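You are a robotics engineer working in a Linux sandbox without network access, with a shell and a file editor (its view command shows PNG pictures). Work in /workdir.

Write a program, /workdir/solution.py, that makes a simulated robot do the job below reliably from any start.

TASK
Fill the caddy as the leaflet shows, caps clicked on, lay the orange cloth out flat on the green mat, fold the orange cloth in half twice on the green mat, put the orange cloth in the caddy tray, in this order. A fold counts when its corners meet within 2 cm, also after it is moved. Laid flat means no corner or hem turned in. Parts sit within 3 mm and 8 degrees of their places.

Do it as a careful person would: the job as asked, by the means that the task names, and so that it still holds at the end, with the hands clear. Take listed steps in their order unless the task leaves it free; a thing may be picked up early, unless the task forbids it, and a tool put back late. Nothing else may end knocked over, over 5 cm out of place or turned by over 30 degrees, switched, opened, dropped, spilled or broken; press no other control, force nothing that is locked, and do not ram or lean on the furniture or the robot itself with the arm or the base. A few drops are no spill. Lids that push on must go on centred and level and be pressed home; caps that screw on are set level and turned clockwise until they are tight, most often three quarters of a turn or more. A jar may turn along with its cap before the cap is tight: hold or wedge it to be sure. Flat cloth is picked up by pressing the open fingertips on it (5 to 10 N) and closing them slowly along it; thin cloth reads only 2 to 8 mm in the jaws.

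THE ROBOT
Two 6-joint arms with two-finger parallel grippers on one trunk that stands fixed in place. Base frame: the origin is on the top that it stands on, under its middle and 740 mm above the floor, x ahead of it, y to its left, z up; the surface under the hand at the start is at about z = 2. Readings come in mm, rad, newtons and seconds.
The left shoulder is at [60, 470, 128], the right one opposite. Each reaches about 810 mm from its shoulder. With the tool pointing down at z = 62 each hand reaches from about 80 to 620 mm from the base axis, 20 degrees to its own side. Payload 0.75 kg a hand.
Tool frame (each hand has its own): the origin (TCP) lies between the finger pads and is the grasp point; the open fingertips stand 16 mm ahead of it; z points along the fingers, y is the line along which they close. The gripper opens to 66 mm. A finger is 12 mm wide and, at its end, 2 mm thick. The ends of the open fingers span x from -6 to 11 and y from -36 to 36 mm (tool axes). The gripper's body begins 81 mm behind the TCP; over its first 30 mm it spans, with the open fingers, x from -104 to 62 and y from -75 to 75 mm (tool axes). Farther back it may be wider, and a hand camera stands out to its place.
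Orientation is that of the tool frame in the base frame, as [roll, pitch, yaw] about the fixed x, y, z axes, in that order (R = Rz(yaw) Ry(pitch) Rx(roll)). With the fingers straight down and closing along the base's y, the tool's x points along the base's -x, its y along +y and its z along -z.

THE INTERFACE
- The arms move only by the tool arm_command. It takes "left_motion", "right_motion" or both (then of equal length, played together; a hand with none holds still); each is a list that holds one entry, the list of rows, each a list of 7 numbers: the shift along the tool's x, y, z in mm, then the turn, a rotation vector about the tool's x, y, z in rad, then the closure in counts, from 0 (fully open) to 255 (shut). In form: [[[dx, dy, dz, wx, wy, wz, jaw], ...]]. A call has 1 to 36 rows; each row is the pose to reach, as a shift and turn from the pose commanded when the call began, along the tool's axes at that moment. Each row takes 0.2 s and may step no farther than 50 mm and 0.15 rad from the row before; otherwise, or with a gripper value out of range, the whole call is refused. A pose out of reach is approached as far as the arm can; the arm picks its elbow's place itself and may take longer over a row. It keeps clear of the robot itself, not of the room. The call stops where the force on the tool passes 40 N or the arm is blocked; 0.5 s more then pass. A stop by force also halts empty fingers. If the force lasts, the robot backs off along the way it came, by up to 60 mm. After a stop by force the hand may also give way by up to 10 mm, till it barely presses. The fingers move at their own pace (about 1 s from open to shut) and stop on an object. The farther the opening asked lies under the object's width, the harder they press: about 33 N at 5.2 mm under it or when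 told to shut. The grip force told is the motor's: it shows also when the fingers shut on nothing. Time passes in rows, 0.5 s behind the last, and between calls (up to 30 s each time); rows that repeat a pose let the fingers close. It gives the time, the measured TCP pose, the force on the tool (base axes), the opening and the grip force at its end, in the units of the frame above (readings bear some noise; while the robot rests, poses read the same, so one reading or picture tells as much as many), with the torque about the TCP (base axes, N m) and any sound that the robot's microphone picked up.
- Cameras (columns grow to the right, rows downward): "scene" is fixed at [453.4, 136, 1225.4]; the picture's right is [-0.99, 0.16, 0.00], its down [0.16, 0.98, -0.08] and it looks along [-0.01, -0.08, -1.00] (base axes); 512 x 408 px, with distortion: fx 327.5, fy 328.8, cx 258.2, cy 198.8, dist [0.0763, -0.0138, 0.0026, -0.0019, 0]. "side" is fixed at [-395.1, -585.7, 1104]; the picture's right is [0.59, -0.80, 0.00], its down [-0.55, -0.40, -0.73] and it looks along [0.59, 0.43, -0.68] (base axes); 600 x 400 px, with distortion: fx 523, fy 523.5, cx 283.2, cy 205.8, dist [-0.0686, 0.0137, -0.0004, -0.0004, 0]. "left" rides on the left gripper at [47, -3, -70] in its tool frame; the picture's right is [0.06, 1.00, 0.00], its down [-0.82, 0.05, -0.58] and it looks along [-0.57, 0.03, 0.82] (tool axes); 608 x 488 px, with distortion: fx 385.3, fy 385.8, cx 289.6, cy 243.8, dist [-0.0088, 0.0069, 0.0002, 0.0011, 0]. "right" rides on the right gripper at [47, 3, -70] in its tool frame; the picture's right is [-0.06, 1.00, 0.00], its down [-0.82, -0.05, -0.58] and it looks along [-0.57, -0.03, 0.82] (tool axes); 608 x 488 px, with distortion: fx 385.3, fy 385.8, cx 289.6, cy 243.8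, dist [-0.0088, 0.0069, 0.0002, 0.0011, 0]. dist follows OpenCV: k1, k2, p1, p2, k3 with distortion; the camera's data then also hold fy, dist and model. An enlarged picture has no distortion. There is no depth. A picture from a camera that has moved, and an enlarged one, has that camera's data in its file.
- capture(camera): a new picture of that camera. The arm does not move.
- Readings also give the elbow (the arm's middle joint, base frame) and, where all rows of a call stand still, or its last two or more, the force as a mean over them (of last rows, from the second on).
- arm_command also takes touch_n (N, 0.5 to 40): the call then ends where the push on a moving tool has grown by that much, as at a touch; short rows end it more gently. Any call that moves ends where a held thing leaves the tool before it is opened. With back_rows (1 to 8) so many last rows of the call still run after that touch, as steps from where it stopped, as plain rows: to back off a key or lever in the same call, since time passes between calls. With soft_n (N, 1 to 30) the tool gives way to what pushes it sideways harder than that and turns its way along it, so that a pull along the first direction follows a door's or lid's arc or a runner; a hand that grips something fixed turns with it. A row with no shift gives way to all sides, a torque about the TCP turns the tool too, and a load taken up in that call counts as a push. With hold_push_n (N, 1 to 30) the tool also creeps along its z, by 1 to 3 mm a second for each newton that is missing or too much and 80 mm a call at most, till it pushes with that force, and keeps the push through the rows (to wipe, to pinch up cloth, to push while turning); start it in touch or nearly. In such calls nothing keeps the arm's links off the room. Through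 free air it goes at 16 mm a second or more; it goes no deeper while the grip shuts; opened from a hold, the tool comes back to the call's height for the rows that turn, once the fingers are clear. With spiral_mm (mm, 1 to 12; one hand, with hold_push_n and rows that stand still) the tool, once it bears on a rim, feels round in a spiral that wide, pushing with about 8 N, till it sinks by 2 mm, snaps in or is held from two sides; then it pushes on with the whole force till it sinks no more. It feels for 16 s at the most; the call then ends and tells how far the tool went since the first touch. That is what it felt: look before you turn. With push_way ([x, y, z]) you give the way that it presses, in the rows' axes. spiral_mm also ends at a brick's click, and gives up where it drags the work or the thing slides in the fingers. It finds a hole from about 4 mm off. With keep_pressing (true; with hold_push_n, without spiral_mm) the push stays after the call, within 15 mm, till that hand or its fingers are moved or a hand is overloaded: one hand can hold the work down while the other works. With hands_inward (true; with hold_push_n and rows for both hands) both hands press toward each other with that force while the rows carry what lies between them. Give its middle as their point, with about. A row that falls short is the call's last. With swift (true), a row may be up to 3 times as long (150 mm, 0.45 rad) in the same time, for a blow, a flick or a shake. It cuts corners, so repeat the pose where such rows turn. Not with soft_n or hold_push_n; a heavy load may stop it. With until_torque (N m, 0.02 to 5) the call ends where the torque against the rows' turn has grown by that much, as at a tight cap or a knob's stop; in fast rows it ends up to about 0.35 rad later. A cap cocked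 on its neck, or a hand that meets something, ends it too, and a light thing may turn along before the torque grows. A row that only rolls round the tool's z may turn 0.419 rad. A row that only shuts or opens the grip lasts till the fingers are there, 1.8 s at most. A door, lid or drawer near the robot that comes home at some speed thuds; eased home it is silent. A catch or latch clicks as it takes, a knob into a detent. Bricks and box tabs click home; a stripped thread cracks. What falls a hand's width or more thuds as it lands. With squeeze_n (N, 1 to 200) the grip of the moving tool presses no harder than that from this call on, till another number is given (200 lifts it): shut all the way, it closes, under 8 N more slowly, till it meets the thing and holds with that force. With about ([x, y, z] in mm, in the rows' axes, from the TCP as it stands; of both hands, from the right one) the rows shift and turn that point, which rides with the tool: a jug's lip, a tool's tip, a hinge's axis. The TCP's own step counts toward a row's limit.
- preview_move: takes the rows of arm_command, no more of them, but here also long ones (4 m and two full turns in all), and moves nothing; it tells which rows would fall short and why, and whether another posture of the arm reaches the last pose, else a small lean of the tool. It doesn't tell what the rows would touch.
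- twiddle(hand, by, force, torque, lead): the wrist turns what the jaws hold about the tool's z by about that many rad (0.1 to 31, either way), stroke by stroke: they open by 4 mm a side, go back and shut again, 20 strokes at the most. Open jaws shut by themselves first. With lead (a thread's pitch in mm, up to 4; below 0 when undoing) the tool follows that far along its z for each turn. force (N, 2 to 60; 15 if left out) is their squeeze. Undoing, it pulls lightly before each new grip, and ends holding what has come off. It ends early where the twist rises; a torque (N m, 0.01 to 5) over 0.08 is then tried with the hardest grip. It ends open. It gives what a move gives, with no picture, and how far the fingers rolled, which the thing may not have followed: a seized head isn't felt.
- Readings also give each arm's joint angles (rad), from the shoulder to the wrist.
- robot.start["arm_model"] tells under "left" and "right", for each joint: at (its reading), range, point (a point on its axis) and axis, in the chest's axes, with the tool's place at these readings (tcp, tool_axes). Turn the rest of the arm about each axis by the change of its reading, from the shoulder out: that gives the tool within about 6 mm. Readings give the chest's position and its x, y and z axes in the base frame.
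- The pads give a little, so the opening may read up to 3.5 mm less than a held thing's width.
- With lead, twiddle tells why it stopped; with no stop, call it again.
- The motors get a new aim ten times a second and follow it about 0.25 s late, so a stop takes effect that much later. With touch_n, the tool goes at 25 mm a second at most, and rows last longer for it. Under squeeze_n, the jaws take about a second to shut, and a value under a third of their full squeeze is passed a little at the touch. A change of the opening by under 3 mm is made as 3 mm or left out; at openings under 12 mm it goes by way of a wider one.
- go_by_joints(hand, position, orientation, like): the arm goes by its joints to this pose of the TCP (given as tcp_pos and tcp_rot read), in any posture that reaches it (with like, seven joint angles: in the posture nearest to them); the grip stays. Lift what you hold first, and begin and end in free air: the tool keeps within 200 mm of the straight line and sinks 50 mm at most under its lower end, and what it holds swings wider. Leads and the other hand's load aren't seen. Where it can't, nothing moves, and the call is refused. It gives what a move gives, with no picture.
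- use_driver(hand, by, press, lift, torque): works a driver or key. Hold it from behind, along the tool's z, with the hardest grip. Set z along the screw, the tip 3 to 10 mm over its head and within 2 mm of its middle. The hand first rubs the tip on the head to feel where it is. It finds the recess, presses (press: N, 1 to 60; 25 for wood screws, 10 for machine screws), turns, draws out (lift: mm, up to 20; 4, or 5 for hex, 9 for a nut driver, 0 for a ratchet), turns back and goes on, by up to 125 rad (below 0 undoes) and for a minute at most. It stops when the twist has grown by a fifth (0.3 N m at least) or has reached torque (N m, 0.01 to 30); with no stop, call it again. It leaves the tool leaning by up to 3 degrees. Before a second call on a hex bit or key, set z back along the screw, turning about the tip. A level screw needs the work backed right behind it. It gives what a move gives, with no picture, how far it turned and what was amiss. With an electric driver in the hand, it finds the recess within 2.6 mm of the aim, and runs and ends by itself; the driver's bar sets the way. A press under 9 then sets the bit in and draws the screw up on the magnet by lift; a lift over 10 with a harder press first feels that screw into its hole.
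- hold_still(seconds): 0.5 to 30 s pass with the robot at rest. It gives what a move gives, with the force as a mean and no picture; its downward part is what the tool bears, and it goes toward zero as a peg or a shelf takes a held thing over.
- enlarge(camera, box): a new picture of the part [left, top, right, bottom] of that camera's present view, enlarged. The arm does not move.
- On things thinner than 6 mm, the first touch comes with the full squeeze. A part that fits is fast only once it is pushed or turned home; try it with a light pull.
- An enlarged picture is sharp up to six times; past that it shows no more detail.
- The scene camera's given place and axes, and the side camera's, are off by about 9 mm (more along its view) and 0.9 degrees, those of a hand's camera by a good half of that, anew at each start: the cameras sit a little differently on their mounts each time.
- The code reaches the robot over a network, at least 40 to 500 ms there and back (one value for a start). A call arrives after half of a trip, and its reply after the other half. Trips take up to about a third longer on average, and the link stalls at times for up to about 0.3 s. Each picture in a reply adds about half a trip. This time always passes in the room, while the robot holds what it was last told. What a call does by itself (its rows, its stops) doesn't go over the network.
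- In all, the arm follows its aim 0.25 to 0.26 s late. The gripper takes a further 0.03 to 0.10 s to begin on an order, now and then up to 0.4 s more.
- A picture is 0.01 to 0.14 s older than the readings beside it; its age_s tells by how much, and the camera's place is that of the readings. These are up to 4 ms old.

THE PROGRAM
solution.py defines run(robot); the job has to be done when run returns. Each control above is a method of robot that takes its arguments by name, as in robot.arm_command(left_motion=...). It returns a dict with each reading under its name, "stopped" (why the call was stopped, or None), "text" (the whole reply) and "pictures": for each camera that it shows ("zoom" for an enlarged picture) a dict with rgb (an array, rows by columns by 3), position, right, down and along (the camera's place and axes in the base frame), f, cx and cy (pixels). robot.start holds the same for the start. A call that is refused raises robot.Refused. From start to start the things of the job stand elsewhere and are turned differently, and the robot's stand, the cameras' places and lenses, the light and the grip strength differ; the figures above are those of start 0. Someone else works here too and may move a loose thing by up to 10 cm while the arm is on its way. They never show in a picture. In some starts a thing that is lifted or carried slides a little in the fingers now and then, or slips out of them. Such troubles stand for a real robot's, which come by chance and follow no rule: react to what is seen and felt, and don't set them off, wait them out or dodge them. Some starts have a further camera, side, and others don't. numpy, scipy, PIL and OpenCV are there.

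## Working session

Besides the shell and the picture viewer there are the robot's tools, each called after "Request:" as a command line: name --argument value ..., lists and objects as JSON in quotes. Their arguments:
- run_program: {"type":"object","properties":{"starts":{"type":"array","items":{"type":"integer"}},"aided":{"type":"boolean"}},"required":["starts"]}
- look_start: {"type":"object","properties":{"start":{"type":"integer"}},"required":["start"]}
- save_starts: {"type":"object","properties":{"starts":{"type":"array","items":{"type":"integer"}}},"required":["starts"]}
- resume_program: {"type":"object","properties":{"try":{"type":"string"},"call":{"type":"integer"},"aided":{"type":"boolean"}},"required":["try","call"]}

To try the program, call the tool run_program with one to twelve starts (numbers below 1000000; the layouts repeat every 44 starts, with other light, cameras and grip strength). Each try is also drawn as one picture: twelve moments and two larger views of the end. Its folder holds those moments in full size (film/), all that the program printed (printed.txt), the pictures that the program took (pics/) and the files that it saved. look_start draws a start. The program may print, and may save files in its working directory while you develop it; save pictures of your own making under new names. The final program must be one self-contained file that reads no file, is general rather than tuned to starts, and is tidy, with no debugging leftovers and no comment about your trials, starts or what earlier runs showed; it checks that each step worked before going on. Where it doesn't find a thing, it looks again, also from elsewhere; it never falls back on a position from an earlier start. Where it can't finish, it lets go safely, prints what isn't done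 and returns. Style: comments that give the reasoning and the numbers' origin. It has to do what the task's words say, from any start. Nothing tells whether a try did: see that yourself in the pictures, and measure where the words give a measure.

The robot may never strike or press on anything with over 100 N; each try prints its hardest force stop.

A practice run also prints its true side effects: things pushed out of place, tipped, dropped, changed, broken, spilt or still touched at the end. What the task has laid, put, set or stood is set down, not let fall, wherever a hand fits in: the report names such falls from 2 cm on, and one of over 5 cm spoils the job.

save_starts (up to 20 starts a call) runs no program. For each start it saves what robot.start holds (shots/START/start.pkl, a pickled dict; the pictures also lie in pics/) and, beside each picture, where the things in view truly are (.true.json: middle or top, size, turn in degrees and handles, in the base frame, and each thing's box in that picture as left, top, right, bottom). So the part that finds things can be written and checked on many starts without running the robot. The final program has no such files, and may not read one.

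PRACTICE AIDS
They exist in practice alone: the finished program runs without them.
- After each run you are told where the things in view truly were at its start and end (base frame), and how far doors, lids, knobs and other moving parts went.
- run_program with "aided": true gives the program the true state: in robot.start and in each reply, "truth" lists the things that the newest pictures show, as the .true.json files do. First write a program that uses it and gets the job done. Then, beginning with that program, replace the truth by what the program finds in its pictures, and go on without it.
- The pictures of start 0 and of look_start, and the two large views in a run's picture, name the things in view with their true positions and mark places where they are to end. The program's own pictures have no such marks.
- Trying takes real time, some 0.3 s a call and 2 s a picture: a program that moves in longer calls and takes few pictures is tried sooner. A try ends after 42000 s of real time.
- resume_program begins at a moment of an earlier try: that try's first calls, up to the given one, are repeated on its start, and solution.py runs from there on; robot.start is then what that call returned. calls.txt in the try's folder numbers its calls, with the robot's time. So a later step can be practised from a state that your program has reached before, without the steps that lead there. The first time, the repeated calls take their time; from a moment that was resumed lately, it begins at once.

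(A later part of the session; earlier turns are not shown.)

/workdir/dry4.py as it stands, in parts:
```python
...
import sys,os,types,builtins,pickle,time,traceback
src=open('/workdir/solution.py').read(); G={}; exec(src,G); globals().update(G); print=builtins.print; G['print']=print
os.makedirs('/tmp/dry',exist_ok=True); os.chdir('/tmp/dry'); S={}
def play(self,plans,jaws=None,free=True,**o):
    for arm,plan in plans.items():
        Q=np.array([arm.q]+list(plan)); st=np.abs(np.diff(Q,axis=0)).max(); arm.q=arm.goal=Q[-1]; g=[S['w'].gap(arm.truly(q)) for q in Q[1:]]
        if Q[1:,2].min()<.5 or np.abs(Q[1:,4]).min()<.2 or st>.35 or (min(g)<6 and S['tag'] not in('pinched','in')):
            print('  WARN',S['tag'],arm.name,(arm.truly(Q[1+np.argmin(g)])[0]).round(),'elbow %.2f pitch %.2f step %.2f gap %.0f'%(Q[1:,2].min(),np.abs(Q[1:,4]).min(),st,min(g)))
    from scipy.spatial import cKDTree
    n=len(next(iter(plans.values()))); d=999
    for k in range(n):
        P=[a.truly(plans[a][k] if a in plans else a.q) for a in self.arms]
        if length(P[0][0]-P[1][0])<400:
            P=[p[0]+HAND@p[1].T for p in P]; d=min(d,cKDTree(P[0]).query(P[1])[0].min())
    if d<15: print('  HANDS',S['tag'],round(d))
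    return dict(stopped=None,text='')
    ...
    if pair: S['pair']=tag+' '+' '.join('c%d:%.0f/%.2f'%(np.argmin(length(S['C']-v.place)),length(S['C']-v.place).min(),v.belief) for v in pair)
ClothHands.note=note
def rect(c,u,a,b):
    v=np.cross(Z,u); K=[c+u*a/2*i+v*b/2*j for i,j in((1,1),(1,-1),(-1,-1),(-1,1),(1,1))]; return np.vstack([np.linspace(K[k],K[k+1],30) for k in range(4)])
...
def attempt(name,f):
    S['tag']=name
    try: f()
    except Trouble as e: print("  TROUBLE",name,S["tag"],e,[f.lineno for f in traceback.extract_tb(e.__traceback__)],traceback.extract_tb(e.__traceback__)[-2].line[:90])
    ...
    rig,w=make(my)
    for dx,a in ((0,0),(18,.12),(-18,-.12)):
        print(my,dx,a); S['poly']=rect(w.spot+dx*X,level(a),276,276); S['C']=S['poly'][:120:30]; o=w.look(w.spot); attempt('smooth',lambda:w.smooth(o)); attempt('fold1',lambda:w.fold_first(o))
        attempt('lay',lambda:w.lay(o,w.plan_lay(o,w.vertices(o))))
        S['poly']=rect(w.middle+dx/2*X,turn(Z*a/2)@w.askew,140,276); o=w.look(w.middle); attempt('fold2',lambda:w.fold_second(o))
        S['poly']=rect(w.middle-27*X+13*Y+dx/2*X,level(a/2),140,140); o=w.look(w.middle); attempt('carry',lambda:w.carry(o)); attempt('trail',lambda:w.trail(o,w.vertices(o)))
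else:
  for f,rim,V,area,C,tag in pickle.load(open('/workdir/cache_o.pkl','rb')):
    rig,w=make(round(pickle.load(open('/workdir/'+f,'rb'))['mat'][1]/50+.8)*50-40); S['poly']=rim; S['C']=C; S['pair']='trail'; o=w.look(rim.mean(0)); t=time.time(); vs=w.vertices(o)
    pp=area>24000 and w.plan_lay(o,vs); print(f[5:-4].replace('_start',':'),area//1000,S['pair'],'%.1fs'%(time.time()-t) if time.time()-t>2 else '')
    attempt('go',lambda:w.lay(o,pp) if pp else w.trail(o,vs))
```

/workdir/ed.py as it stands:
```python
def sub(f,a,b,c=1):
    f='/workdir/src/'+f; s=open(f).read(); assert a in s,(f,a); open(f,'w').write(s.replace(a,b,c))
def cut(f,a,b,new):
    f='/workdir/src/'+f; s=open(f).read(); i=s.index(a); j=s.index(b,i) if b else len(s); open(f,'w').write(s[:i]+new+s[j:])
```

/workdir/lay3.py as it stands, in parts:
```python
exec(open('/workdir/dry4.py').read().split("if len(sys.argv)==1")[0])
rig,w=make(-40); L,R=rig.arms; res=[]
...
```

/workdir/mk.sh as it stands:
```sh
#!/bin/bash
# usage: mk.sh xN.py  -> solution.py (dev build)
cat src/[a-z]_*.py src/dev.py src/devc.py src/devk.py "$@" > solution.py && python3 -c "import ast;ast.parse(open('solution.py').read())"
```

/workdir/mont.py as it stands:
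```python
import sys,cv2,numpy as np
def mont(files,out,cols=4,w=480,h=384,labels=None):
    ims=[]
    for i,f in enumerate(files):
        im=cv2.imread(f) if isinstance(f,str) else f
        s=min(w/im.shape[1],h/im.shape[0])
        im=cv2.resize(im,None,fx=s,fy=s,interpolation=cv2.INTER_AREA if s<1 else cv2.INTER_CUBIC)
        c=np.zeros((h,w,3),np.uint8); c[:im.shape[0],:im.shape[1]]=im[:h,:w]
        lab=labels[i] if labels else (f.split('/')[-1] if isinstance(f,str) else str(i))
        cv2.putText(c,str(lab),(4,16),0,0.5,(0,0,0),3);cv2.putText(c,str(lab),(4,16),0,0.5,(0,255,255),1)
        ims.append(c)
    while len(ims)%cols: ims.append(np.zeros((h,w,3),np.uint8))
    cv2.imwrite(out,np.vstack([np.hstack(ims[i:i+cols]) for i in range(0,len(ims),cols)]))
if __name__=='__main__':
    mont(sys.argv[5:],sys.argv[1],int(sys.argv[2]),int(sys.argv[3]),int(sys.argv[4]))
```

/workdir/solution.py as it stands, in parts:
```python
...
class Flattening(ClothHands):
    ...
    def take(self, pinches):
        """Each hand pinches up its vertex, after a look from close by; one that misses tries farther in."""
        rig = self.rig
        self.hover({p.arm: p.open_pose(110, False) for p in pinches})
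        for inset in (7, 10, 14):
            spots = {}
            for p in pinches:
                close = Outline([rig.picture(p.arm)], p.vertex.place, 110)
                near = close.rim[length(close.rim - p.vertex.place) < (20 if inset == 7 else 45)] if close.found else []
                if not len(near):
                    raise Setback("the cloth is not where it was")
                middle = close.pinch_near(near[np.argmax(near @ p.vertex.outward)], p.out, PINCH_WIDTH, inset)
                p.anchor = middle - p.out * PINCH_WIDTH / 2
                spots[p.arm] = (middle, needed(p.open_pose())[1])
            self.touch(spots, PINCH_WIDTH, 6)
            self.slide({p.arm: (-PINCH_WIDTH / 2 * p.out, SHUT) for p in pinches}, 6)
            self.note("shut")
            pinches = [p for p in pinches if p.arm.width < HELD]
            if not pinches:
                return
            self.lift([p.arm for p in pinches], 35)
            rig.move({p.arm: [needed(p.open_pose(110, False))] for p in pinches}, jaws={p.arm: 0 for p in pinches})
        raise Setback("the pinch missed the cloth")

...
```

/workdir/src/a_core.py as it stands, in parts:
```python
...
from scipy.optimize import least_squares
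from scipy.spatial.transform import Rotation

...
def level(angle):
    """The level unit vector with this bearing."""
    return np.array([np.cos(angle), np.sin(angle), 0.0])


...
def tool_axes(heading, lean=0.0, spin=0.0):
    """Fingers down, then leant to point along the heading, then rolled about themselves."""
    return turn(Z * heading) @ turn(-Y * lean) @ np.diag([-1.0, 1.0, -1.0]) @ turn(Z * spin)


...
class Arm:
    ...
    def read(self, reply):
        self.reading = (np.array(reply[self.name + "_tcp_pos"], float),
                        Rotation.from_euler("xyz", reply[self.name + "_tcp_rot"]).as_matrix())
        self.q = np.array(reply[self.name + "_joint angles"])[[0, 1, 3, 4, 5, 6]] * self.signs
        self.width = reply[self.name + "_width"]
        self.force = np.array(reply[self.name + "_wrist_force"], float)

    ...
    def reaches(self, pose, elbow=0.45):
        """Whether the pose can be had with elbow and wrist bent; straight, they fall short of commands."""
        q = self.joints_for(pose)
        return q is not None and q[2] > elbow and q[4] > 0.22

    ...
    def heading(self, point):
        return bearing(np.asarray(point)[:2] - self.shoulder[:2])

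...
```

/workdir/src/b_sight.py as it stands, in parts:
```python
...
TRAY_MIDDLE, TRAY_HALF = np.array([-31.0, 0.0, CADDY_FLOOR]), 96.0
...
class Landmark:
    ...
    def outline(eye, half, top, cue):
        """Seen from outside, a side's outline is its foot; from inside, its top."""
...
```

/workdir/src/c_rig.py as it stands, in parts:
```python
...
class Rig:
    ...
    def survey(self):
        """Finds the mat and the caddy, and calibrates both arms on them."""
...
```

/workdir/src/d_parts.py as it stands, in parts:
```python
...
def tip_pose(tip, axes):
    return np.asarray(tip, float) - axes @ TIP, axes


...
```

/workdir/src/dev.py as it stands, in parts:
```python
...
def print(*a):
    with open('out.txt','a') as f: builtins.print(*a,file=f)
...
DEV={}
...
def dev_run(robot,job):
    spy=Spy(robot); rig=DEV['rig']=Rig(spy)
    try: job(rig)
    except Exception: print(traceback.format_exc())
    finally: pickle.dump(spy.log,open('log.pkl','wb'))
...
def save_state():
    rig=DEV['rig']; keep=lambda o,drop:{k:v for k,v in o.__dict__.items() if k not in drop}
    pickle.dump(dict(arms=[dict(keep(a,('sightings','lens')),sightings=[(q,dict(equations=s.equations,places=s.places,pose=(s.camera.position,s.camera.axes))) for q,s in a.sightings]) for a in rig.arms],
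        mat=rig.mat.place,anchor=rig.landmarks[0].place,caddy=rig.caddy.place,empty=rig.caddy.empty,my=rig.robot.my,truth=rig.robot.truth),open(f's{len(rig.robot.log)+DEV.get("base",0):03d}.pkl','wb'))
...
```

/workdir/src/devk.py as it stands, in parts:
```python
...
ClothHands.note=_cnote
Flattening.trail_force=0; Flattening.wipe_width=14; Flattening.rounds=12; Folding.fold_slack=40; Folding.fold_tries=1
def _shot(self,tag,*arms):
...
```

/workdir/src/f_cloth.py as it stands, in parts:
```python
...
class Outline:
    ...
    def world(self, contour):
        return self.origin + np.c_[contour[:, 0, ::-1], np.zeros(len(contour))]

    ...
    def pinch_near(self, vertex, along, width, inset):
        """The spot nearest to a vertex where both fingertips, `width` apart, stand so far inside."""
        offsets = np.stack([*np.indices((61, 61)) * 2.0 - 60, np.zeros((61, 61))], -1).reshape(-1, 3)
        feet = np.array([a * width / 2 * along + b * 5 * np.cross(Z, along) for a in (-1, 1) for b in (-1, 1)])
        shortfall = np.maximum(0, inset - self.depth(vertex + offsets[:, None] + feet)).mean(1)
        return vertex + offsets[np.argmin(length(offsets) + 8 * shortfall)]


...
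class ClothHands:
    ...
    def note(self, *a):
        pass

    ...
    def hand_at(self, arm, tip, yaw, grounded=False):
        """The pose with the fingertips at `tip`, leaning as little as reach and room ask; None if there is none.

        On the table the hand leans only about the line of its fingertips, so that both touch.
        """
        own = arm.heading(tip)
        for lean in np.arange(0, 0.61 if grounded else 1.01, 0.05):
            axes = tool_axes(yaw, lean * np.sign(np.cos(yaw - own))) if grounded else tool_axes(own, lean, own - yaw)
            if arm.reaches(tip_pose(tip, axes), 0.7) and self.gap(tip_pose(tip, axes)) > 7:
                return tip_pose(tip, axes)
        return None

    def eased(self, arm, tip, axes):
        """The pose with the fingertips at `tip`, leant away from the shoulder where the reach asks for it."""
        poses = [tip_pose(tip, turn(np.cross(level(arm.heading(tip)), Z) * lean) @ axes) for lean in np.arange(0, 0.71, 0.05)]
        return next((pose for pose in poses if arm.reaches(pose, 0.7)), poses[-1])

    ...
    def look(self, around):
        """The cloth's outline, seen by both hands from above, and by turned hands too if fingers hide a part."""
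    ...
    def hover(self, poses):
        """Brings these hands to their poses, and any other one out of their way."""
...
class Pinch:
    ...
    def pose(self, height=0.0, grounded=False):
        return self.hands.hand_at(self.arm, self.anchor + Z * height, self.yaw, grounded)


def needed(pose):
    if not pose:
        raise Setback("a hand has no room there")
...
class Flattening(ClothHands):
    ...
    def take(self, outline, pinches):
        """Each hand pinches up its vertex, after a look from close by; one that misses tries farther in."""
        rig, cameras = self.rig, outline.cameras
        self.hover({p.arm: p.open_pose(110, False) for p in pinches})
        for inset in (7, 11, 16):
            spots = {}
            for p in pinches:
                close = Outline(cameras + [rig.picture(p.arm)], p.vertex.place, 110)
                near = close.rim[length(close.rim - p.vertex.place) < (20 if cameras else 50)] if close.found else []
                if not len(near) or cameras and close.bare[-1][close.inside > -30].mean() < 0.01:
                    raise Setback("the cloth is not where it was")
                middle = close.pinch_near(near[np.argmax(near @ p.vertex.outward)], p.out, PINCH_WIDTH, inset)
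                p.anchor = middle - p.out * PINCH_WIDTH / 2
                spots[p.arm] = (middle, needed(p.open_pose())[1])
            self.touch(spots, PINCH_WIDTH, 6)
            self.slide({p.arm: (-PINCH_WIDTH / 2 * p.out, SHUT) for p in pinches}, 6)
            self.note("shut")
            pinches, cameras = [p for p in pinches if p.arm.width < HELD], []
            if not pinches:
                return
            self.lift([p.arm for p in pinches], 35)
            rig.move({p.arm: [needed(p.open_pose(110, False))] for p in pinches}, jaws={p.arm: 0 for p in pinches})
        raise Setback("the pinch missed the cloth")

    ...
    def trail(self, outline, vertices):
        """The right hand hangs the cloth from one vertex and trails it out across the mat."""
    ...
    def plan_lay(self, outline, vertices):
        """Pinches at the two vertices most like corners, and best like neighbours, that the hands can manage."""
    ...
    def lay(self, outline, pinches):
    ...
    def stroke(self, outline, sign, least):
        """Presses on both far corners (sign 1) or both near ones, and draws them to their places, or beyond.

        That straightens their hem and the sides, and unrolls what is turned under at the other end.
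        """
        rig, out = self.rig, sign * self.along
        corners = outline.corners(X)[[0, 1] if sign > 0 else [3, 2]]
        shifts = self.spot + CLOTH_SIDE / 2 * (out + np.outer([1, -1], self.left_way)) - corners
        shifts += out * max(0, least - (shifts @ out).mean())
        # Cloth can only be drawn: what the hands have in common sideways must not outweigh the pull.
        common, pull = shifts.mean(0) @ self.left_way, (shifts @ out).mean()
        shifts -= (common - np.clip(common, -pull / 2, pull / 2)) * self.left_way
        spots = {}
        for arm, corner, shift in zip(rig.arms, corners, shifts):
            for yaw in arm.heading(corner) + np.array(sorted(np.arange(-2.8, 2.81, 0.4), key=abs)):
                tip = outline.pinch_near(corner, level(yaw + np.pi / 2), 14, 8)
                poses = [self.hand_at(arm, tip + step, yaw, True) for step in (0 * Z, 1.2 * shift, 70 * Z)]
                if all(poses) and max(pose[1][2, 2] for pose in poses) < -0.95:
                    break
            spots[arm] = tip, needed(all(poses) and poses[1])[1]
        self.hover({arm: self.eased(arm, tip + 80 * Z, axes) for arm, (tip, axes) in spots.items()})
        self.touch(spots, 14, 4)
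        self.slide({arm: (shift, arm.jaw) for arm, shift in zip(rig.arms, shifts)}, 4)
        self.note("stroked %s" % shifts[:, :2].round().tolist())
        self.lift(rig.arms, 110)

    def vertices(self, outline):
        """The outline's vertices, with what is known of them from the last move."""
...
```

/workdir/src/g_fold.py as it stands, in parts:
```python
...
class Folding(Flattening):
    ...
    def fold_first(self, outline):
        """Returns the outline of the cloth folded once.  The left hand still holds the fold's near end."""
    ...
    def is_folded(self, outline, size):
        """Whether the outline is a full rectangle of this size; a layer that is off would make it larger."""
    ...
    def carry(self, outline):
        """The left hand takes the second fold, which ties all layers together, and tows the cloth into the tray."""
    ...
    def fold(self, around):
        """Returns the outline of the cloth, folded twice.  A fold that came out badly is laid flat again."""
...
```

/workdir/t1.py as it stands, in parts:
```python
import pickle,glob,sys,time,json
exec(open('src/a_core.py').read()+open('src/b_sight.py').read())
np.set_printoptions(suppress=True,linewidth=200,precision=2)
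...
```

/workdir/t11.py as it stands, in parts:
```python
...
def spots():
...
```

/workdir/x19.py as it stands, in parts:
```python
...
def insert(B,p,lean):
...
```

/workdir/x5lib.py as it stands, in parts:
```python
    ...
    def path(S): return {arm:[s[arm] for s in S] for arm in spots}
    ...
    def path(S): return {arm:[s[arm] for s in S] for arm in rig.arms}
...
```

```bash
cd /workdir && python3 - <<'E'
import sys; sys.path.insert(0,'/workdir')
from ed import *
sub('a_core.py','from scipy.spatial.transform import Rotation','from scipy.spatial import cKDTree\nfrom scipy.spatial.transform import Rotation')
sub('f_cloth.py','''                if not len(near) or cameras and close.bare[-1][close.inside > -30].mean() < 0.01:''','''                if not len(near):''')
sub('devk.py','Flattening.trail_force=0; Flattening.wipe_width=14; Flattening.rounds=12;','Flattening.rounds=24;')
E
cat > x30.py <<'E'
def job(rig):
    r=rig.robot; r.quiet=True; DEV['shots']=0; rig.survey(); save_state(); rig.caddy.empty=set(); w=Folding(rig)
    o=w.fold(rig.mat.world([0,-330,0])); w.carry(o); o=w.look(rig.caddy.world(TRAY_MIDDLE)); w.is_folded(o,138); w.note('end',o)
def run(robot): dev_run(robot,job)
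E
python3 - <<'E'
s=open('/workdir/dry4.py').read()
a=s.index("    for dx,a in ((0,0)"); b=s.index("else:\n  for f,rim")
s=s[:a]+'''    for dx,a in ((0,0),(18,.12),(-18,-.12)):
        print(my,dx,a); S['poly']=rect(w.spot+dx*X,level(a),276,276); S['C']=S['poly'][:120:30]; o=w.look(w.spot)
        for sg in (1,-1): attempt('stroke%d'%sg,lambda:w.stroke(o,sg,36))
        attempt('fold1',lambda:w.fold_first(o)); attempt('letgo',w.let_go)
        attempt('lay',lambda:w.lay(o,w.plan_lay(o,w.vertices(o)))); attempt('trail',lambda:w.trail(o,w.vertices(o))); w.tried=[]; w.released=[]; w.led=None
'''+s[b:]
s=s.replace("ClothHands.note=note","ClothHands.note=note; ClothHands.shot=lambda s,t,*a:note(s,t)").replace("area>24000","area>22000")
open('/workdir/dry4.py','w').write(s)
E
./mk.sh x30.py && time python3 dry4.py 2>&1 | cut -c1-220 | head -70
```

```text
-40 0 0
-40 18 0.12
  TROUBLE stroke1 stroke1 a hand has no room there [36, 43, 2144, 1964] 
  HANDS fold1 14
-40 -18 -0.12
-90 0 0
-90 18 0.12
  TROUBLE stroke1 stroke1 a hand has no room there [36, 43, 2144, 1964] 
  HANDS fold1 14
-90 -18 -0.12
-140 0 0
  TROUBLE stroke1 stroke1 a hand has no room there [36, 43, 2144, 1964] 
-140 18 0.12
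  TROUBLE stroke1 stroke1 a hand has no room there [36, 43, 2144, 1964] 
  TROUBLE fold1 fold1 a hand has no room there [36, 44, 2274, 1964] 
-140 -18 -0.12
real	0m13.196s
user	0m13.172s
sys	0m0.332s
```

```bash
cd /workdir && python3 - <<'E'
import sys; sys.path.insert(0,'/workdir')
from ed import *
sub('f_cloth.py','''        for lean in np.arange(0, 0.61 if grounded else 1.01, 0.05):
            axes = tool_axes(yaw, lean * np.sign(np.cos(yaw - own))) if grounded else tool_axes(own, lean, own - yaw)
            if arm.reaches(tip_pose(tip, axes), 0.7) and''','''        for elbow, lean in itertools.product((0.7, 0.55), np.arange(0, 0.61 if grounded else 1.01, 0.05)):
            axes = tool_axes(yaw, lean * np.sign(np.cos(yaw - own))) if grounded else tool_axes(own, lean, own - yaw)
            if arm.reaches(tip_pose(tip, axes), elbow) and''')
cut('f_cloth.py','''            for yaw in arm.heading(corner) + np.array(sorted''','''        self.hover({arm: self.eased(arm, tip + 80''','''            options = []
            for spin in np.arange(-2.8, 2.81, 0.4):
                yaw = arm.heading(corner) + spin
                tip = outline.pinch_near(corner, level(yaw + np.pi / 2), 14, 8)
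                poses = [self.hand_at(arm, tip + step, yaw, True) for step in (0 * Z, 1.2 * shift, 70 * Z)]
                if all(poses):
                    options.append((max(pose[1][2, 2] for pose in poses) + 0.02 * abs(spin), tip, poses[1][1]))
            spots[arm] = min(needed(options), key=lambda option: option[0])[1:]
''')
E
grep -n "def cut" -A8 ed.py; ./mk.sh x30.py && time python3 dry4.py 2>&1 | cut -c1-220 | head -70;  (time python3 dry4.py rims 2>&1 | cut -c1-200 > /tmp/rims.txt); grep -c . /tmp/rims.txt; grep -B1 -E "WARN|HANDS|TROUBLE|Error" /tmp/rims.txt | head -60
```

```text
3:def cut(f,a,b,new):
4-    f='/workdir/src/'+f; s=open(f).read(); i=s.index(a); j=s.index(b,i) if b else len(s); open(f,'w').write(s[:i]+new+s[j:])
-40 0 0
-40 18 0.12
  TROUBLE stroke1 stroke1 a hand has no room there [36, 43, 2146, 1964] 
  HANDS fold1 14
-40 -18 -0.12
-90 0 0
-90 18 0.12
  TROUBLE stroke1 stroke1 a hand has no room there [36, 43, 2146, 1964] 
  HANDS fold1 14
-90 -18 -0.12
-140 0 0
  WARN stroke1 left [476.  41.  23.] elbow 1.00 pitch 1.08 step 0.02 gap 5
-140 18 0.12
  TROUBLE stroke1 stroke1 a hand has no room there [36, 43, 2146, 1964] 
  WARN fold1 left [239. -98.  48.] elbow 0.46 pitch 1.54 step 0.17 gap 147
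  WARN fold1 left [239. -98.  22.] elbow 0.50 pitch 1.52 step 0.04 gap 130
-140 -18 -0.12
  WARN taut 294 fro left [502.  15.  27.] elbow 0.72 pitch 1.13 step 0.11 gap 5
69
013:5/o114 61 pair 37 c0:17/0.22 c3:3/0.51 
  TROUBLE go shut a hand has no room there [36, 50, 2109, 2076, 1964] 
real	0m17.079s
user	0m17.158s
sys	0m0.308s

real	0m44.952s
user	0m44.959s
sys	0m0.873s
```

Request:
run_program --starts '[2,4,10,12,14,19,22,38]' --aided true

```text
start 2: the program ran to its end; ended at 337 s after 197 calls; force stops 2, the hardest at 40 N; side effects: ck cloth is still touched; picture: runs/047_start2/film.png
truly, at the start (base frame, mm): screen spray middle [657.0, 304.0, 45.0], turned -129.0 degrees; putty pot middle [499.0, 484.0, 22.0], turned -152.0 degrees; red dust brush middle [663.0, 216.0, 39.0], turned -74.0 degrees; yellow swab tube middle [504.0, 308.0, 35.0], turned -109.0 degrees; teal spray cap middle [672.0, 74.0, 13.0], turned -77.0 degrees; purple pot cap middle [609.0, 366.0, 5.0], turned -14.0 degrees; black tube cap middle [547.0, 377.0, 7.0], turned -16.0 degrees; orange cloth middle [294.0, -376.0, 21.0], its own corners [[261.0, -414.0, 1.0], [331.0, -473.0, 1.0], [273.0, -443.0, 45.0], [328.0, -278.0, 1.0]], 22% lying open; green mat top [374.0, -40.0, 2.0], turned -90.0 degrees; caddy tray top [306.0, 280.0, 4.0], turned -90.0 degrees; yellow mended phone middle [467.0, 755.0, 77.0], turned -90.0 degrees; green mended phone middle [467.0, 675.0, 77.0], turned -90.0 degrees; test charger middle [345.0, 795.0, 19.0], turned -90.0 degrees; blue mended phone middle [467.0, 835.0, 77.0], turned -90.0 degrees; black mended phone middle [467.0, 595.0, 77.0], turned -90.0 degrees; charging lead plug middle [324.0, 602.0, 4.0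], turned 0.0 degrees
truly, at the end (base frame, mm): screen spray middle [657.0, 304.0, 45.0], turned -129.0 degrees; putty pot middle [499.0, 484.0, 22.0], turned -152.0 degrees; red dust brush middle [663.0, 216.0, 39.0], turned -74.0 degrees; yellow swab tube middle [504.0, 308.0, 35.0], turned -109.0 degrees; teal spray cap middle [672.0, 74.0, 13.0], turned -77.0 degrees; purple pot cap middle [609.0, 366.0, 5.0], turned -14.0 degrees; black tube cap middle [547.0, 377.0, 7.0], turned -16.0 degrees; orange cloth middle [482.0, -86.0, 7.0], its own corners [[415.0, -72.0, 3.0], [498.0, 91.0, 3.0], [358.0, -116.0, 3.0], [501.0, -244.0, 3.0]], 54% lying open; green mat top [374.0, -40.0, 2.0], turned -90.0 degrees; caddy tray top [306.0, 280.0, 4.0], turned -90.0 degrees; caddy leaflet middle [646.0, -285.0, 133.0], turned -90.0 degrees; care caddy middle [337.0, 280.0, 12.0], turned -90.0 degrees

start 4: the program ran to its end; ended at 198 s after 111 calls; force stops 0; side effects: ck cloth is still touched; picture: runs/047_start4/film.png
truly, at the start (base frame, mm): screen spray middle [591.0, 235.0, 45.0], turned 178.0 degrees; putty pot middle [669.0, 275.0, 22.0], turned -3.0 degrees; red dust brush middle [560.0, 317.0, 39.0], turned -81.0 degrees; yellow swab tube middle [461.0, 411.0, 35.0], turned 150.0 degrees; teal spray cap middle [656.0, -19.0, 13.0], turned -50.0 degrees; purple pot cap middle [680.0, 442.0, 5.0], turned -62.0 degrees; black tube cap middle [689.0, 157.0, 7.0], turned 75.0 degrees; orange cloth middle [283.0, -396.0, 15.0], its own corners [[262.0, -416.0, 1.0], [351.0, -465.0, 1.0], [293.0, -464.0, 33.0], [276.0, -298.0, 1.0]], 21% lying open; green mat top [374.0, -40.0, 2.0], turned -90.0 degrees; caddy tray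 top [306.0, 280.0, 4.0], turned -90.0 degrees; yellow mended phone middle [467.0, 755.0, 77.0], turned -90.0 degrees; green mended phone middle [467.0, 675.0, 77.0], turned -90.0 degrees; test charger middle [345.0, 795.0, 19.0], turned -90.0 degrees; blue mended phone middle [467.0, 835.0, 77.0], turned -90.0 degrees; black mended phone middle [467.0, 595.0, 77.0], turned -90.0 degrees; charging lead plug middle [324.0, 602.0, 4.0], turned 0.0 degrees
truly, at the end (base frame, mm): screen spray middle [591.0, 235.0, 45.0], turned 178.0 degrees; putty pot middle [669.0, 275.0, 22.0], turned -3.0 degrees; red dust brush middle [560.0, 317.0, 39.0], turned -81.0 degrees; yellow swab tube middle [461.0, 411.0, 35.0], turned 150.0 degrees; teal spray cap middle [656.0, -19.0, 13.0], turned -50.0 degrees; purple pot cap middle [680.0, 442.0, 5.0], turned -62.0 degrees; black tube cap middle [689.0, 157.0, 7.0], turned 75.0 degrees; orange cloth middle [482.0, -85.0, 8.0], its own corners [[442.0, -97.0, 15.0], [530.0, 77.0, 12.0], [371.0, -95.0, 3.0], [515.0, -241.0, 3.0]], 48% lying open; green mat top [374.0, -40.0, 2.0], turned -90.0 degrees; caddy tray top [306.0, 280.0, 4.0], turned -90.0 degrees; caddy leaflet middle [646.0, -285.0, 133.0], turned -90.0 degrees; care caddy middle [337.0, 280.0, 12.0], turned -90.0 degrees

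start 10: the program ran to its end; ended at 373 s after 233 calls; force stops 0; side effects: ck cloth is still touched; picture: runs/047_start10/film.png
truly, at the start (base frame, mm): screen spray middle [661.0, 253.0, 45.0], turned -46.0 degrees; putty pot middle [625.0, -15.0, 22.0], turned 48.0 degrees; red dust brush middle [581.0, 103.0, 39.0], turned -122.0 degrees; yellow swab tube middle [577.0, 416.0, 35.0], turned 78.0 degrees; teal spray cap middle [543.0, 273.0, 13.0], turned -173.0 degrees; purple pot cap middle [538.0, 167.0, 5.0], turned 30.0 degrees; black tube cap middle [475.0, 413.0, 7.0], turned -12.0 degrees; orange cloth middle [324.0, -454.0, 23.0], its own corners [[289.0, -455.0, 1.0], [329.0, -543.0, 1.0], [270.0, -472.0, 40.0], [378.0, -355.0, 2.0]], 19% lying open; green mat top [374.0, -90.0, 2.0], turned -90.0 degrees; caddy tray top [306.0, 230.0, 4.0], turned -90.0 degrees; test charger middle [345.0, 745.0, 19.0], turned -90.0 degrees; yellow mended phone middle [467.0, 705.0, 77.0], turned -90.0 degrees; blue mended phone middle [467.0, 785.0, 77.0], turned -90.0 degrees; green mended phone middle [467.0, 625.0, 77.0], turned -90.0 degrees; white mended phone middle [467.0, 865.0, 77.0], turned -90.0 degrees; black mended phone middle [467.0, 545.0, 77.0], turned -90.0 degrees
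truly, at the end (base frame, mm): screen spray middle [661.0, 253.0, 45.0], turned -46.0 degrees; putty pot middle [625.0, -15.0, 22.0], turned 48.0 degrees; red dust brush middle [581.0, 103.0, 39.0], turned -122.0 degrees; yellow swab tube middle [577.0, 416.0, 35.0], turned 78.0 degrees; teal spray cap middle [543.0, 273.0, 13.0], turned -173.0 degrees; purple pot cap middle [538.0, 167.0, 5.0], turned 30.0 degrees; black tube cap middle [475.0, 413.0, 7.0], turned -12.0 degrees; orange cloth middle [327.0, -30.0, 13.0], its own corners [[360.0, 91.0, 3.0], [283.0, -71.0, 3.0], [382.0, -36.0, 5.0], [352.0, -93.0, 7.0]], 31% lying open; green mat top [374.0, -90.0, 2.0], turned -90.0 degrees; caddy tray top [306.0, 230.0, 4.0], turned -90.0 degrees; care caddy middle [337.0, 230.0, 12.0], turned -90.0 degrees; white charging lead middle [303.0, 444.0, 2.0]; white charging lead middle [225.0, 444.0, 2.0]; white charging lead middle [381.0, 444.0, 2.0]; black mended phone middle [467.0, 545.0, 77.0], turned -90.0 degrees; charging lead plug middle [282.0, 552.0, 4.0], turned 0.0 degrees

start 12: the program ran to its end; ended at 359 s after 218 calls; force stops 0; side effects: none; picture: runs/047_start12/film.png
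truly, at the start (base frame, mm): screen spray middle [616.0, 227.0, 45.0], turned 159.0 degrees; putty pot middle [511.0, 449.0, 22.0], turned -47.0 degrees; red dust brush middle [582.0, 305.0, 39.0], turned -69.0 degrees; yellow swab tube middle [664.0, 218.0, 35.0], turned -93.0 degrees; teal spray cap middle [691.0, 88.0, 13.0], turned 166.0 degrees; purple pot cap middle [677.0, 414.0, 5.0], turned -131.0 degrees; black tube cap middle [516.0, 287.0, 7.0], turned -22.0 degrees; orange cloth middle [324.0, -394.0, 20.0], its own corners [[300.0, -422.0, 1.0], [392.0, -484.0, 1.0], [326.0, -466.0, 33.0], [297.0, -273.0, 17.0]], 26% lying open; green mat top [374.0, -40.0, 2.0], turned -90.0 degrees; caddy tray top [306.0, 280.0, 4.0], turned -90.0 degrees; charging lead plug middle [246.0, 602.0, 4.0], turned 0.0 degrees; charging lead plug middle [282.0, 602.0, 4.0], turned 0.0 degrees; charging lead plug middle [204.0, 602.0, 4.0], turned 0.0 degrees; charging lead plug middle [324.0, 602.0, 4.0], turned 0.0 degrees; green mended phone middle [467.0, 675.0, 77.0], turned -90.0 degrees; charging lead plug middle [360.0, 602.0, 4.0], turned 0.0 degrees
truly, at the end (base frame, mm): screen spray middle [616.0, 227.0, 45.0], turned 159.0 degrees; putty pot middle [511.0, 449.0, 22.0], turned -47.0 degrees; red dust brush middle [582.0, 305.0, 39.0], turned -69.0 degrees; yellow swab tube middle [664.0, 218.0, 35.0], turned -93.0 degrees; teal spray cap middle [691.0, 88.0, 13.0], turned 166.0 degrees; purple pot cap middle [677.0, 414.0, 5.0], turned -131.0 degrees; black tube cap middle [516.0, 287.0, 7.0], turned -22.0 degrees; orange cloth middle [306.0, 284.0, 8.0], its own corners [[268.0, 199.0, 5.0], [250.0, 221.0, 9.0], [265.0, 197.0, 6.0], [265.0, 199.0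, 5.0]], 26% lying open; green mat top [374.0, -40.0, 2.0], turned -90.0 degrees; caddy tray top [306.0, 280.0, 4.0], turned -90.0 degrees; white charging lead middle [225.0, 494.0, 2.0]; white charging lead middle [303.0, 494.0, 2.0]; care caddy middle [337.0, 280.0, 12.0], turned -90.0 degrees; charging lead plug middle [204.0, 602.0, 4.0], turned 0.0 degrees; white charging lead middle [381.0, 494.0, 2.0]; charging lead plug middle [246.0, 602.0, 4.0], turned 0.0 degrees

start 14: the program ran to its end; ended at 261 s after 162 calls; force stops 0; side effects: ck cloth is still touched; picture: runs/047_start14/film.png
truly, at the start (base frame, mm): screen spray middle [506.0, 259.0, 45.0], turned -78.0 degrees; putty pot middle [670.0, 296.0, 22.0], turned 136.0 degrees; red dust brush middle [524.0, 202.0, 39.0], turned -87.0 degrees; yellow swab tube middle [524.0, 508.0, 35.0], turned 11.0 degrees; teal spray cap middle [695.0, 86.0, 13.0], turned -30.0 degrees; purple pot cap middle [565.0, 392.0, 5.0], turned 52.0 degrees; black tube cap middle [594.0, 86.0, 7.0], turned 19.0 degrees; orange cloth middle [421.0, -372.0, 23.0], its own corners [[379.0, -409.0, 1.0], [418.0, -478.0, 1.0], [376.0, -410.0, 45.0], [470.0, -321.0, 1.0]], 19% lying open; green mat top [374.0, -40.0, 2.0], turned -90.0 degrees; caddy tray top [306.0, 280.0, 4.0], turned -90.0 degrees; yellow mended phone middle [467.0, 755.0, 77.0], turned -90.0 degrees; green mended phone middle [467.0, 675.0, 77.0], turned -90.0 degrees; test charger middle [345.0, 795.0, 19.0], turned -90.0 degrees; blue mended phone middle [467.0, 835.0, 77.0], turned -90.0 degrees; black mended phone middle [467.0, 595.0, 77.0], turned -90.0 degrees; charging lead plug middle [324.0, 602.0, 4.0],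 turned 0.0 degrees
truly, at the end (base frame, mm): screen spray middle [506.0, 259.0, 45.0], turned -78.0 degrees; putty pot middle [670.0, 296.0, 22.0], turned 136.0 degrees; red dust brush middle [524.0, 202.0, 39.0], turned -87.0 degrees; yellow swab tube middle [524.0, 508.0, 35.0], turned 11.0 degrees; teal spray cap middle [695.0, 86.0, 13.0], turned -30.0 degrees; purple pot cap middle [565.0, 392.0, 5.0], turned 52.0 degrees; black tube cap middle [594.0, 86.0, 7.0], turned 19.0 degrees; orange cloth middle [471.0, -119.0, 7.0], its own corners [[395.0, -134.0, 2.0], [518.0, 62.0, 3.0], [339.0, -122.0, 5.0], [492.0, -279.0, 1.0]], 49% lying open; green mat top [374.0, -40.0, 2.0], turned -90.0 degrees; caddy tray top [306.0, 280.0, 4.0], turned -90.0 degrees; caddy leaflet middle [646.0, -285.0, 133.0], turned -90.0 degrees; care caddy middle [337.0, 280.0, 12.0], turned -90.0 degrees

start 19: the program ran to its end; ended at 741 s after 498 calls; force stops 0; side effects: none; picture: runs/047_start19/film.png
truly, at the start (base frame, mm): screen spray middle [699.0, 282.0, 45.0], turned 176.0 degrees; putty pot middle [658.0, 363.0, 22.0], turned -29.0 degrees; red dust brush middle [547.0, 263.0, 39.0], turned -75.0 degrees; yellow swab tube middle [508.0, 252.0, 35.0], turned -173.0 degrees; teal spray cap middle [502.0, 379.0, 13.0], turned 120.0 degrees; purple pot cap middle [485.0, 478.0, 5.0], turned -19.0 degrees; black tube cap middle [686.0, 82.0, 7.0], turned 86.0 degrees; orange cloth middle [356.0, -383.0, 25.0], its own corners [[330.0, -424.0, 1.0], [412.0, -464.0, 1.0], [356.0, -461.0, 21.0], [365.0, -308.0, 1.0]], 20% lying open; green mat top [374.0, -40.0, 2.0], turned -90.0 degrees; caddy tray top [306.0, 280.0, 4.0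], turned -90.0 degrees; test charger middle [345.0, 795.0, 19.0], turned -90.0 degrees; yellow mended phone middle [467.0, 755.0, 77.0], turned -90.0 degrees; green mended phone middle [467.0, 675.0, 77.0], turned -90.0 degrees; blue mended phone middle [467.0, 835.0, 77.0], turned -90.0 degrees; charging lead plug middle [282.0, 602.0, 4.0], turned 0.0 degrees; charging lead plug middle [324.0, 602.0, 4.0], turned 0.0 degrees
truly, at the end (base frame, mm): screen spray middle [699.0, 282.0, 45.0], turned 176.0 degrees; putty pot middle [658.0, 363.0, 22.0], turned -29.0 degrees; red dust brush middle [547.0, 263.0, 39.0], turned -75.0 degrees; yellow swab tube middle [508.0, 252.0, 35.0], turned -173.0 degrees; teal spray cap middle [502.0, 379.0, 13.0], turned 120.0 degrees; purple pot cap middle [485.0, 478.0, 5.0], turned -19.0 degrees; black tube cap middle [686.0, 82.0, 7.0], turned 86.0 degrees; orange cloth middle [315.0, -58.0, 3.0], its own corners [[179.0, 83.0, 2.0], [443.0, 63.0, 3.0], [452.0, -200.0, 3.0], [175.0, -188.0, 7.0]], 99% lying open; green mat top [374.0, -40.0, 2.0], turned -90.0 degrees; caddy tray top [306.0, 280.0, 4.0], turned -90.0 degrees; care caddy middle [337.0, 280.0, 12.0], turned -90.0 degrees; white charging lead middle [225.0, 494.0, 2.0]

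start 22: the program ran to its end; ended at 893 s after 560 calls; force stops 0; side effects: none; picture: runs/047_start22/film.png
truly, at the start (base frame, mm): screen spray middle [578.0, 436.0, 45.0], turned 147.0 degrees; putty pot middle [495.0, 419.0, 22.0], turned -105.0 degrees; red dust brush middle [691.0, 193.0, 39.0], turned -90.0 degrees; yellow swab tube middle [664.0, 59.0, 35.0], turned 82.0 degrees; teal spray cap middle [680.0, 261.0, 13.0], turned -9.0 degrees; purple pot cap middle [534.0, 332.0, 5.0], turned -100.0 degrees; black tube cap middle [606.0, 118.0, 7.0], turned -120.0 degrees; orange cloth middle [316.0, -370.0, 20.0], its own corners [[283.0, -399.0, 1.0], [365.0, -457.0, 1.0], [299.0, -436.0, 21.0], [313.0, -280.0, 1.0]], 20% lying open; green mat top [374.0, -40.0, 2.0], turned -90.0 degrees; caddy tray top [306.0, 280.0, 4.0], turned -90.0 degrees; test charger middle [345.0, 795.0, 19.0], turned -90.0 degrees; yellow mended phone middle [467.0, 755.0, 77.0], turned -90.0 degrees; green mended phone middle [467.0, 675.0, 77.0], turned -90.0 degrees; blue mended phone middle [467.0, 835.0, 77.0], turned -90.0 degrees; charging lead plug middle [324.0, 602.0, 4.0], turned 0.0 degrees; charging lead plug middle [282.0, 602.0, 4.0], turned 0.0 degrees
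truly, at the end (base frame, mm): screen spray middle [578.0, 436.0, 45.0], turned 147.0 degrees; putty pot middle [495.0, 419.0, 22.0], turned -105.0 degrees; red dust brush middle [691.0, 193.0, 39.0], turned -90.0 degrees; yellow swab tube middle [664.0, 59.0, 35.0], turned 82.0 degrees; teal spray cap middle [680.0, 261.0, 13.0], turned -9.0 degrees; purple pot cap middle [534.0, 332.0, 5.0], turned -100.0 degrees; black tube cap middle [606.0, 118.0, 7.0], turned -120.0 degrees; orange cloth middle [477.0, -105.0, 7.0], its own corners [[521.0, 85.0, 13.0], [402.0, -90.0, 13.0], [486.0, -261.0, 3.0], [372.0, -117.0, 3.0]], 44% lying open; green mat top [374.0, -40.0, 2.0], turned -90.0 degrees; caddy tray top [306.0, 280.0, 4.0], turned -90.0 degrees; white charging lead middle [303.0, 494.0, 2.0]; white charging lead middle [225.0, 494.0, 2.0]; white charging lead middle [381.0, 494.0, 2.0]; care caddy middle [337.0, 280.0, 12.0], turned -90.0 degrees; black mended phone middle [467.0, 595.0, 77.0], turned -90.0 degrees; charging lead plug middle [282.0, 602.0, 4.0], turned 0.0 degrees

start 38: the program ran to its end; ended at 541 s after 338 calls; force stops 0; side effects: ck cloth is still touched; picture: runs/047_start38/film.png
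truly, at the start (base frame, mm): screen spray middle [619.0, 83.0, 45.0], turned -108.0 degrees; putty pot middle [523.0, 134.0, 22.0], turned 31.0 degrees; red dust brush middle [509.0, 207.0, 39.0], turned -100.0 degrees; yellow swab tube middle [463.0, 348.0, 35.0], turned 18.0 degrees; teal spray cap middle [685.0, 154.0, 13.0], turned -50.0 degrees; purple pot cap middle [696.0, 227.0, 5.0], turned -83.0 degrees; black tube cap middle [686.0, 109.0, 7.0], turned 69.0 degrees; orange cloth middle [315.0, -457.0, 21.0], its own corners [[271.0, -486.0, 1.0], [320.0, -558.0, 1.0], [276.0, -512.0, 46.0], [389.0, -376.0, 4.0]], 20% lying open; green mat top [374.0, -140.0, 2.0], turned -90.0 degrees; caddy tray top [306.0, 180.0, 4.0], turned -90.0 degrees; yellow mended phone middle [467.0, 655.0, 77.0], turned -90.0 degrees; blue mended phone middle [467.0, 735.0, 77.0], turned -90.0 degrees; test charger middle [345.0, 695.0, 19.0], turned -90.0 degrees; green mended phone middle [467.0, 575.0, 77.0], turned -90.0 degrees; white mended phone middle [467.0, 815.0, 77.0], turned -90.0 degrees; black mended phone middle [467.0, 495.0, 77.0], turned -90.0 degrees
truly, at the end (base frame, mm): screen spray middle [619.0, 83.0, 45.0], turned -108.0 degrees; putty pot middle [523.0, 134.0, 22.0], turned 31.0 degrees; red dust brush middle [509.0, 207.0, 39.0], turned -100.0 degrees; yellow swab tube middle [463.0, 348.0, 35.0], turned 18.0 degrees; teal spray cap middle [685.0, 154.0, 13.0], turned -50.0 degrees; purple pot cap middle [696.0, 227.0, 5.0], turned -83.0 degrees; black tube cap middle [686.0, 109.0, 7.0], turned 69.0 degrees; orange cloth middle [480.0, -99.0, 10.0], its own corners [[550.0, 22.0, 13.0], [361.0, -144.0, 19.0], [524.0, -244.0, 2.0], [475.0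, -22.0, 3.0]], 42% lying open; green mat top [374.0, -140.0, 2.0], turned -90.0 degrees; caddy tray top [306.0, 186.0, 4.0], turned -91.0 degrees; caddy leaflet middle [648.0, -380.0, 133.0], turned -90.0 degrees; care caddy middle [337.0, 185.0, 12.0], turned -91.0 degrees; white charging lead middle [381.0, 394.0, 2.0]; white charging lead middle [303.0, 394.0, 2.0]
```

```bash
cd /workdir; cat kl.py; for s in 2 4 10 14 22 38; do echo == $s; grep -A12 Traceback runs/047_start$s/out.txt | tail -4 | cut -c1-200; tail -1 runs/047_start$s/out.txt | cut -c1-200; grep TEXT runs/047_start$s/out.txt | cut -c1-150 | head -5; done
```

```text
"""compact cloth log: kl.py RUN starts|all [tags regex]"""
import sys,re,glob,ast,numpy as np
run=sys.argv[1]; S=sys.argv[2].split(',') if sys.argv[2]!='all' else sorted((d.split('start')[1] for d in glob.glob(f'runs/{run}_start*')),key=int); pat=sys.argv[3] if len(sys.argv)>3 else None
for s in S:
    out=[]
    for l in open(f'runs/{run}_start{s}/out.txt'):
        if l.startswith('K '):
            h,tag,wd,t=l.rstrip().split('|'); tag=tag.strip(); n=h.split()[1]
            C=np.array(ast.literal_eval(t[:t.rindex(']')+1])) if t else None; op=t.split()[-2] if t else ''
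            if pat:
                if re.search(pat,tag): out.append(f'\n  {n} {tag} {wd.strip()} {t.replace(" ","").replace("]]","]] ")}')
            elif tag.startswith('square'): out.append(f' {n}[{tag.split()[1][:4]}/{op}]')
            elif tag.startswith('pair'): out.append(' P('+' '.join(x.split('/')[0] for x in tag.split()[2:])+')')
            elif tag.startswith('taut'): out.append('t'+tag.split()[1]+'/'+tag.split()[3])
            elif tag.startswith('setback'): out.append(' !'+tag[8:40])
            elif tag in('shut','pinch'): out.append('x' if '0.0' in wd.replace(' ','').strip('[]').split(',') else '.')
            elif tag.startswith('box'): out.append(f' {tag}')
            elif tag in('trail','smooth','flat','end'): out.append(' '+tag.upper())
        elif re.match(r'VARIANT|\w*(Error|Trouble|Setback|Refused)',l): out.append(' '+l.strip()[:90])
    print(s,''.join(out))
== 2
    self.let_go()
    ~~~~~~~~~~~^^
  File "solution.py", line 1933, in let_go
    rig.move(paths, speed=120, free=False)

     #114 TEXT stopped in row 2 (left hand): the force on the tool passed its limit at 40 N (the readings are from after the stop); the commanded pose
     #197 TEXT stopped in row 3 (left hand): the force on the tool passed its limit at 40 N (the readings are from after the stop); the commanded pose
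== 4
    self.let_go()
    ~~~~~~~~~~~^^
  File "solution.py", line 1935, in let_go
    rig.go_home(rig.arms)

== 10
    self.let_go()
    ~~~~~~~~~~~^^
  File "solution.py", line 1935, in let_go
    rig.go_home(rig.arms)

== 14
    self.let_go()
    ~~~~~~~~~~~^^
  File "solution.py", line 1935, in let_go
    rig.go_home(rig.arms)

== 22
  File "solution.py", line 2207, in flatten
    raise Trouble("the cloth could not be laid flat")
<run_path>.Trouble: the cloth could not be laid flat


== 38
    self.let_go()
    ~~~~~~~~~~~^^
  File "solution.py", line 1935, in let_go
    rig.go_home(rig.arms)
```

```bash
cd /workdir && python3 kl.py 047 all | cut -c1-1700; cat plan.py
```

```text
2  #38[0.17/0.22]. #57[0.41/0.43] P(c1:29 c3:38).t280/198 #101[0.46/0.48] P(c2:5 c3:55)x !a move was stopped: stopped in r #130[0.45/0.47]. #145[0.43/0.46] P(c1:27 c3:2).t281/238 #184[0.58/0.59] P(c2:8 c3:3) !a move was stopped: out of reach
4  #38[0.19/0.21]. #56[0.44/0.44] P(c1:1 c3:3).t289/234 #98[0.51/0.52] P(c2:3 c3:3) !a move was stopped: out of reach
10  #38[0.17/0.19]. #56[0.30/0.32] P(c3:39 c1:7).t263/193 #83[0.46/0.46] P(c0:10 c1:3). !a hand has no room there #104[0.43/0.44] P(c3:76 c1:44).t256/185 #131[0.51/0.52] P(c0:7 c1:4). !a hand has no room there #152[0.47/0.48] P(c3:76 c1:3).t268/214 #181[0.50/0.52] P(c0:6 c1:4). !a hand has no room there #204[0.46/0.48]. #223[0.28/0.31] !a move was stopped: out of reach
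12  #38[0.20/0.26]. #57[0.42/0.44] P(c1:11 c3:5).t294/231 #92[0.55/0.54] P(c1:3 c2:6).t201/188 #118[0.97/0.97] SMOOTH #134[0.97/0.98] SMOOTH #151[0.98/1.0] FLAT. box [279. 148.] fill 0.949 hidden 40 box [139. 136.] fill 0.946 hidden 0 box [150. 142.] fill 0.924 hidden 0 END
14  #38[0.16/0.19]. #56[0.49/0.51] P(c1:14 c3:4).t291/248 #90[0.53/0.54] P(c2:4 c3:3). !a hand has no room there #111[0.50/0.51] P(c1:12 c3:41).t283/219 #140[0.52/0.53] P(c2:11 c3:47)x !a move was stopped: out of reach
19  #38[0.16/0.2]x. #67[0.44/0.48] P(c2:3 c3:3).t201/181 #90[0.96/0.98] SMOOTH #108[0.98/1.0] SMOOTH #126[0.98/1.0] SMOOTH #144[0.99/1.0] SMOOTH #162[0.98/0.99] P(c0:4 c3:3).t212/187 #192[0.94/0.96] SMOOTH #208[0.97/0.98] SMOOTH #226[0.97/0.98] SMOOTH #242[0.98/1.0] SMOOTH #260[0.97/0.99] P(c3:3 c2:2)x !the cloth is not where it was #284[0.95/0.97] SMOOTH #299[0.98/0.99] SMOOTH #317[0.98/1.0] SMOOTH #333[0.97/0.99] SMOOTH #351[0.99/0.98] P(c0:3 c3:2).t200/192 #377[0.95/0.97] SMOOTH #393[0.98/0.99] SMOOTH #411[0.99/1.0] SMOOTH #427[0.99/1.0] SMOOTH #445[0.98/1.0] P(c0:4 c3:3).t199/188 #470[0.95/0.97] SMOOTH #486[0.98/1.0] SMOOTH
22  #38[0.16/0.2]. #57[0.48/0.49] P(c1:38 c3:5).t282/243 #87[0.61/0.63] P(c0:4 c3:3). !a hand has no room there #105[0.60/0.62] P(c1:9 c0:5).t191/173 #135[0.80/0.83] P(c3:50 c0:3).t198/179 #164[0.85/0.86] SMOOTH #179[0.87/0.9] SMOOTH #197[0.88/0.9] SMOOTH #213[0.89/0.91] SMOOTH #230[0.89/0.92] P(c2:2 c1:3).t206/173 #255[0.89/0.91] SMOOTH #273[0.90/0.93] SMOOTH #291[0.92/0.93] SMOOTH #309[0.95/0.97] SMOOTH #325[0.96/0.97] P(c3:8 c0:3).t200/184 #351[0.87/0.88] SMOOTH #367[0.87/0.89] SMOOTH #382[0.89/0.91] SMOOTH #399[0.87/0.88] SMOOTH #417[0.87/0.9]. #436[0.53/0.54] P(c0:11 c2:2)x.t284/255 #479[0.51/0.52] P(c1:13 c2:3). !a hand has no room there #503[0.48/0.5] P(c0:16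 c2:57)x.t274/214 #542[0.43/0.45] P(c3:2 c2:41). !a hand has no room there
38  #38[0.18/0.2]. #56[0.43/0.45] P(c1:37 c3:3).t297/241 #96[0.55/0.56] P(c2:3 c3:3)x !a hand has no room there #126[0.54/0.56] P(c2:4 c3:2). !a hand has no room there #154[0.51/0.53] P(c1:34 c3:63).t282/226 #182[0.59/0.6] P(c1:13 c2:4) !a hand has no room there #194[0.59/0.6] P(c1:15 c3:3).t289/275 #216[0.52/0.52]. !the right hand cannot reach [335 #240[0.23/0.25]. #257[0.29/0.32] P(c0:13 c2:58).t245/195 #299[0.42/0.45] P(c0:2 c2:65).t240/211 #326[0.41/0.44] P(c0:5 c2:18) !a move was stopped: out of reach
# plan.py RUNPREFIX starts... : plan views of saved outlines (o*.pkl) with true corners -> v/a.png
from off import *
from mont import mont
def cams_of(d):
    out=[]
    for c in d['cams']:
        k=Camera.__new__(Camera); k.__dict__.update(c); out.append(k)
    return out
def ortho(cam,mid,half=215,cell=1.,z=3):
    n=int(2*half/cell); g=np.indices((n,n))*cell; P=np.stack([mid[0]+half-g[0],mid[1]+half-g[1],np.full((n,n),z)],-1); u=cam.project(P).astype(np.float32)
    return cv2.remap(cam.rgb[...,::-1],u[...,0],u[...,1],cv2.INTER_LINEAR),(lambda p:(int((mid[1]+half-p[1])/cell),int((mid[0]+half-p[0])/cell)))
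def show(f,half=215):
    d=pickle.load(open(f,'rb')); cams=cams_of(d); o=Outline(cams,d['around']); mid=(o.rim.max(0)+o.rim.min(0))/2
    k=int(np.argmax([(c&o.mask).sum() for c in o.covered])); im,px=ortho(cams[k],mid,half)
    for p in o.rim[::5]: cv2.circle(im,px(p),0,(255,255,255))
    for i,c in enumerate(d['C']): cv2.circle(im,px(c),4,(255,0,0),1); cv2.putText(im,str(i),px(c+[4,-4,0]),0,.5,(255,0,0),2)
    for a,b in d['marks']: cv2.circle(im,px(a),9,(0,0,255),2)
    return im
if __name__=='__main__':
    ims=[];lab=[]; cols=int(os.environ.get('COLS',6)); skip=int(os.environ.get('SKIP',1))
    for s in sys.argv[2:]:
        fs=sorted(glob.glob(f'runs/{sys.argv[1]}_start{s}/o*.pkl'))[skip:skip+cols]
        ims+=[show(f) for f in fs]+[np.zeros((9,9,3),np.uint8)]*(cols-len(fs)); lab+=[f'{s} {f[-7:-4]}' for f in fs]+['']*(cols-len(fs))
    w=int(os.environ.get('W',270)); mont(ims,'v/a.png',cols,w,w,lab)
```

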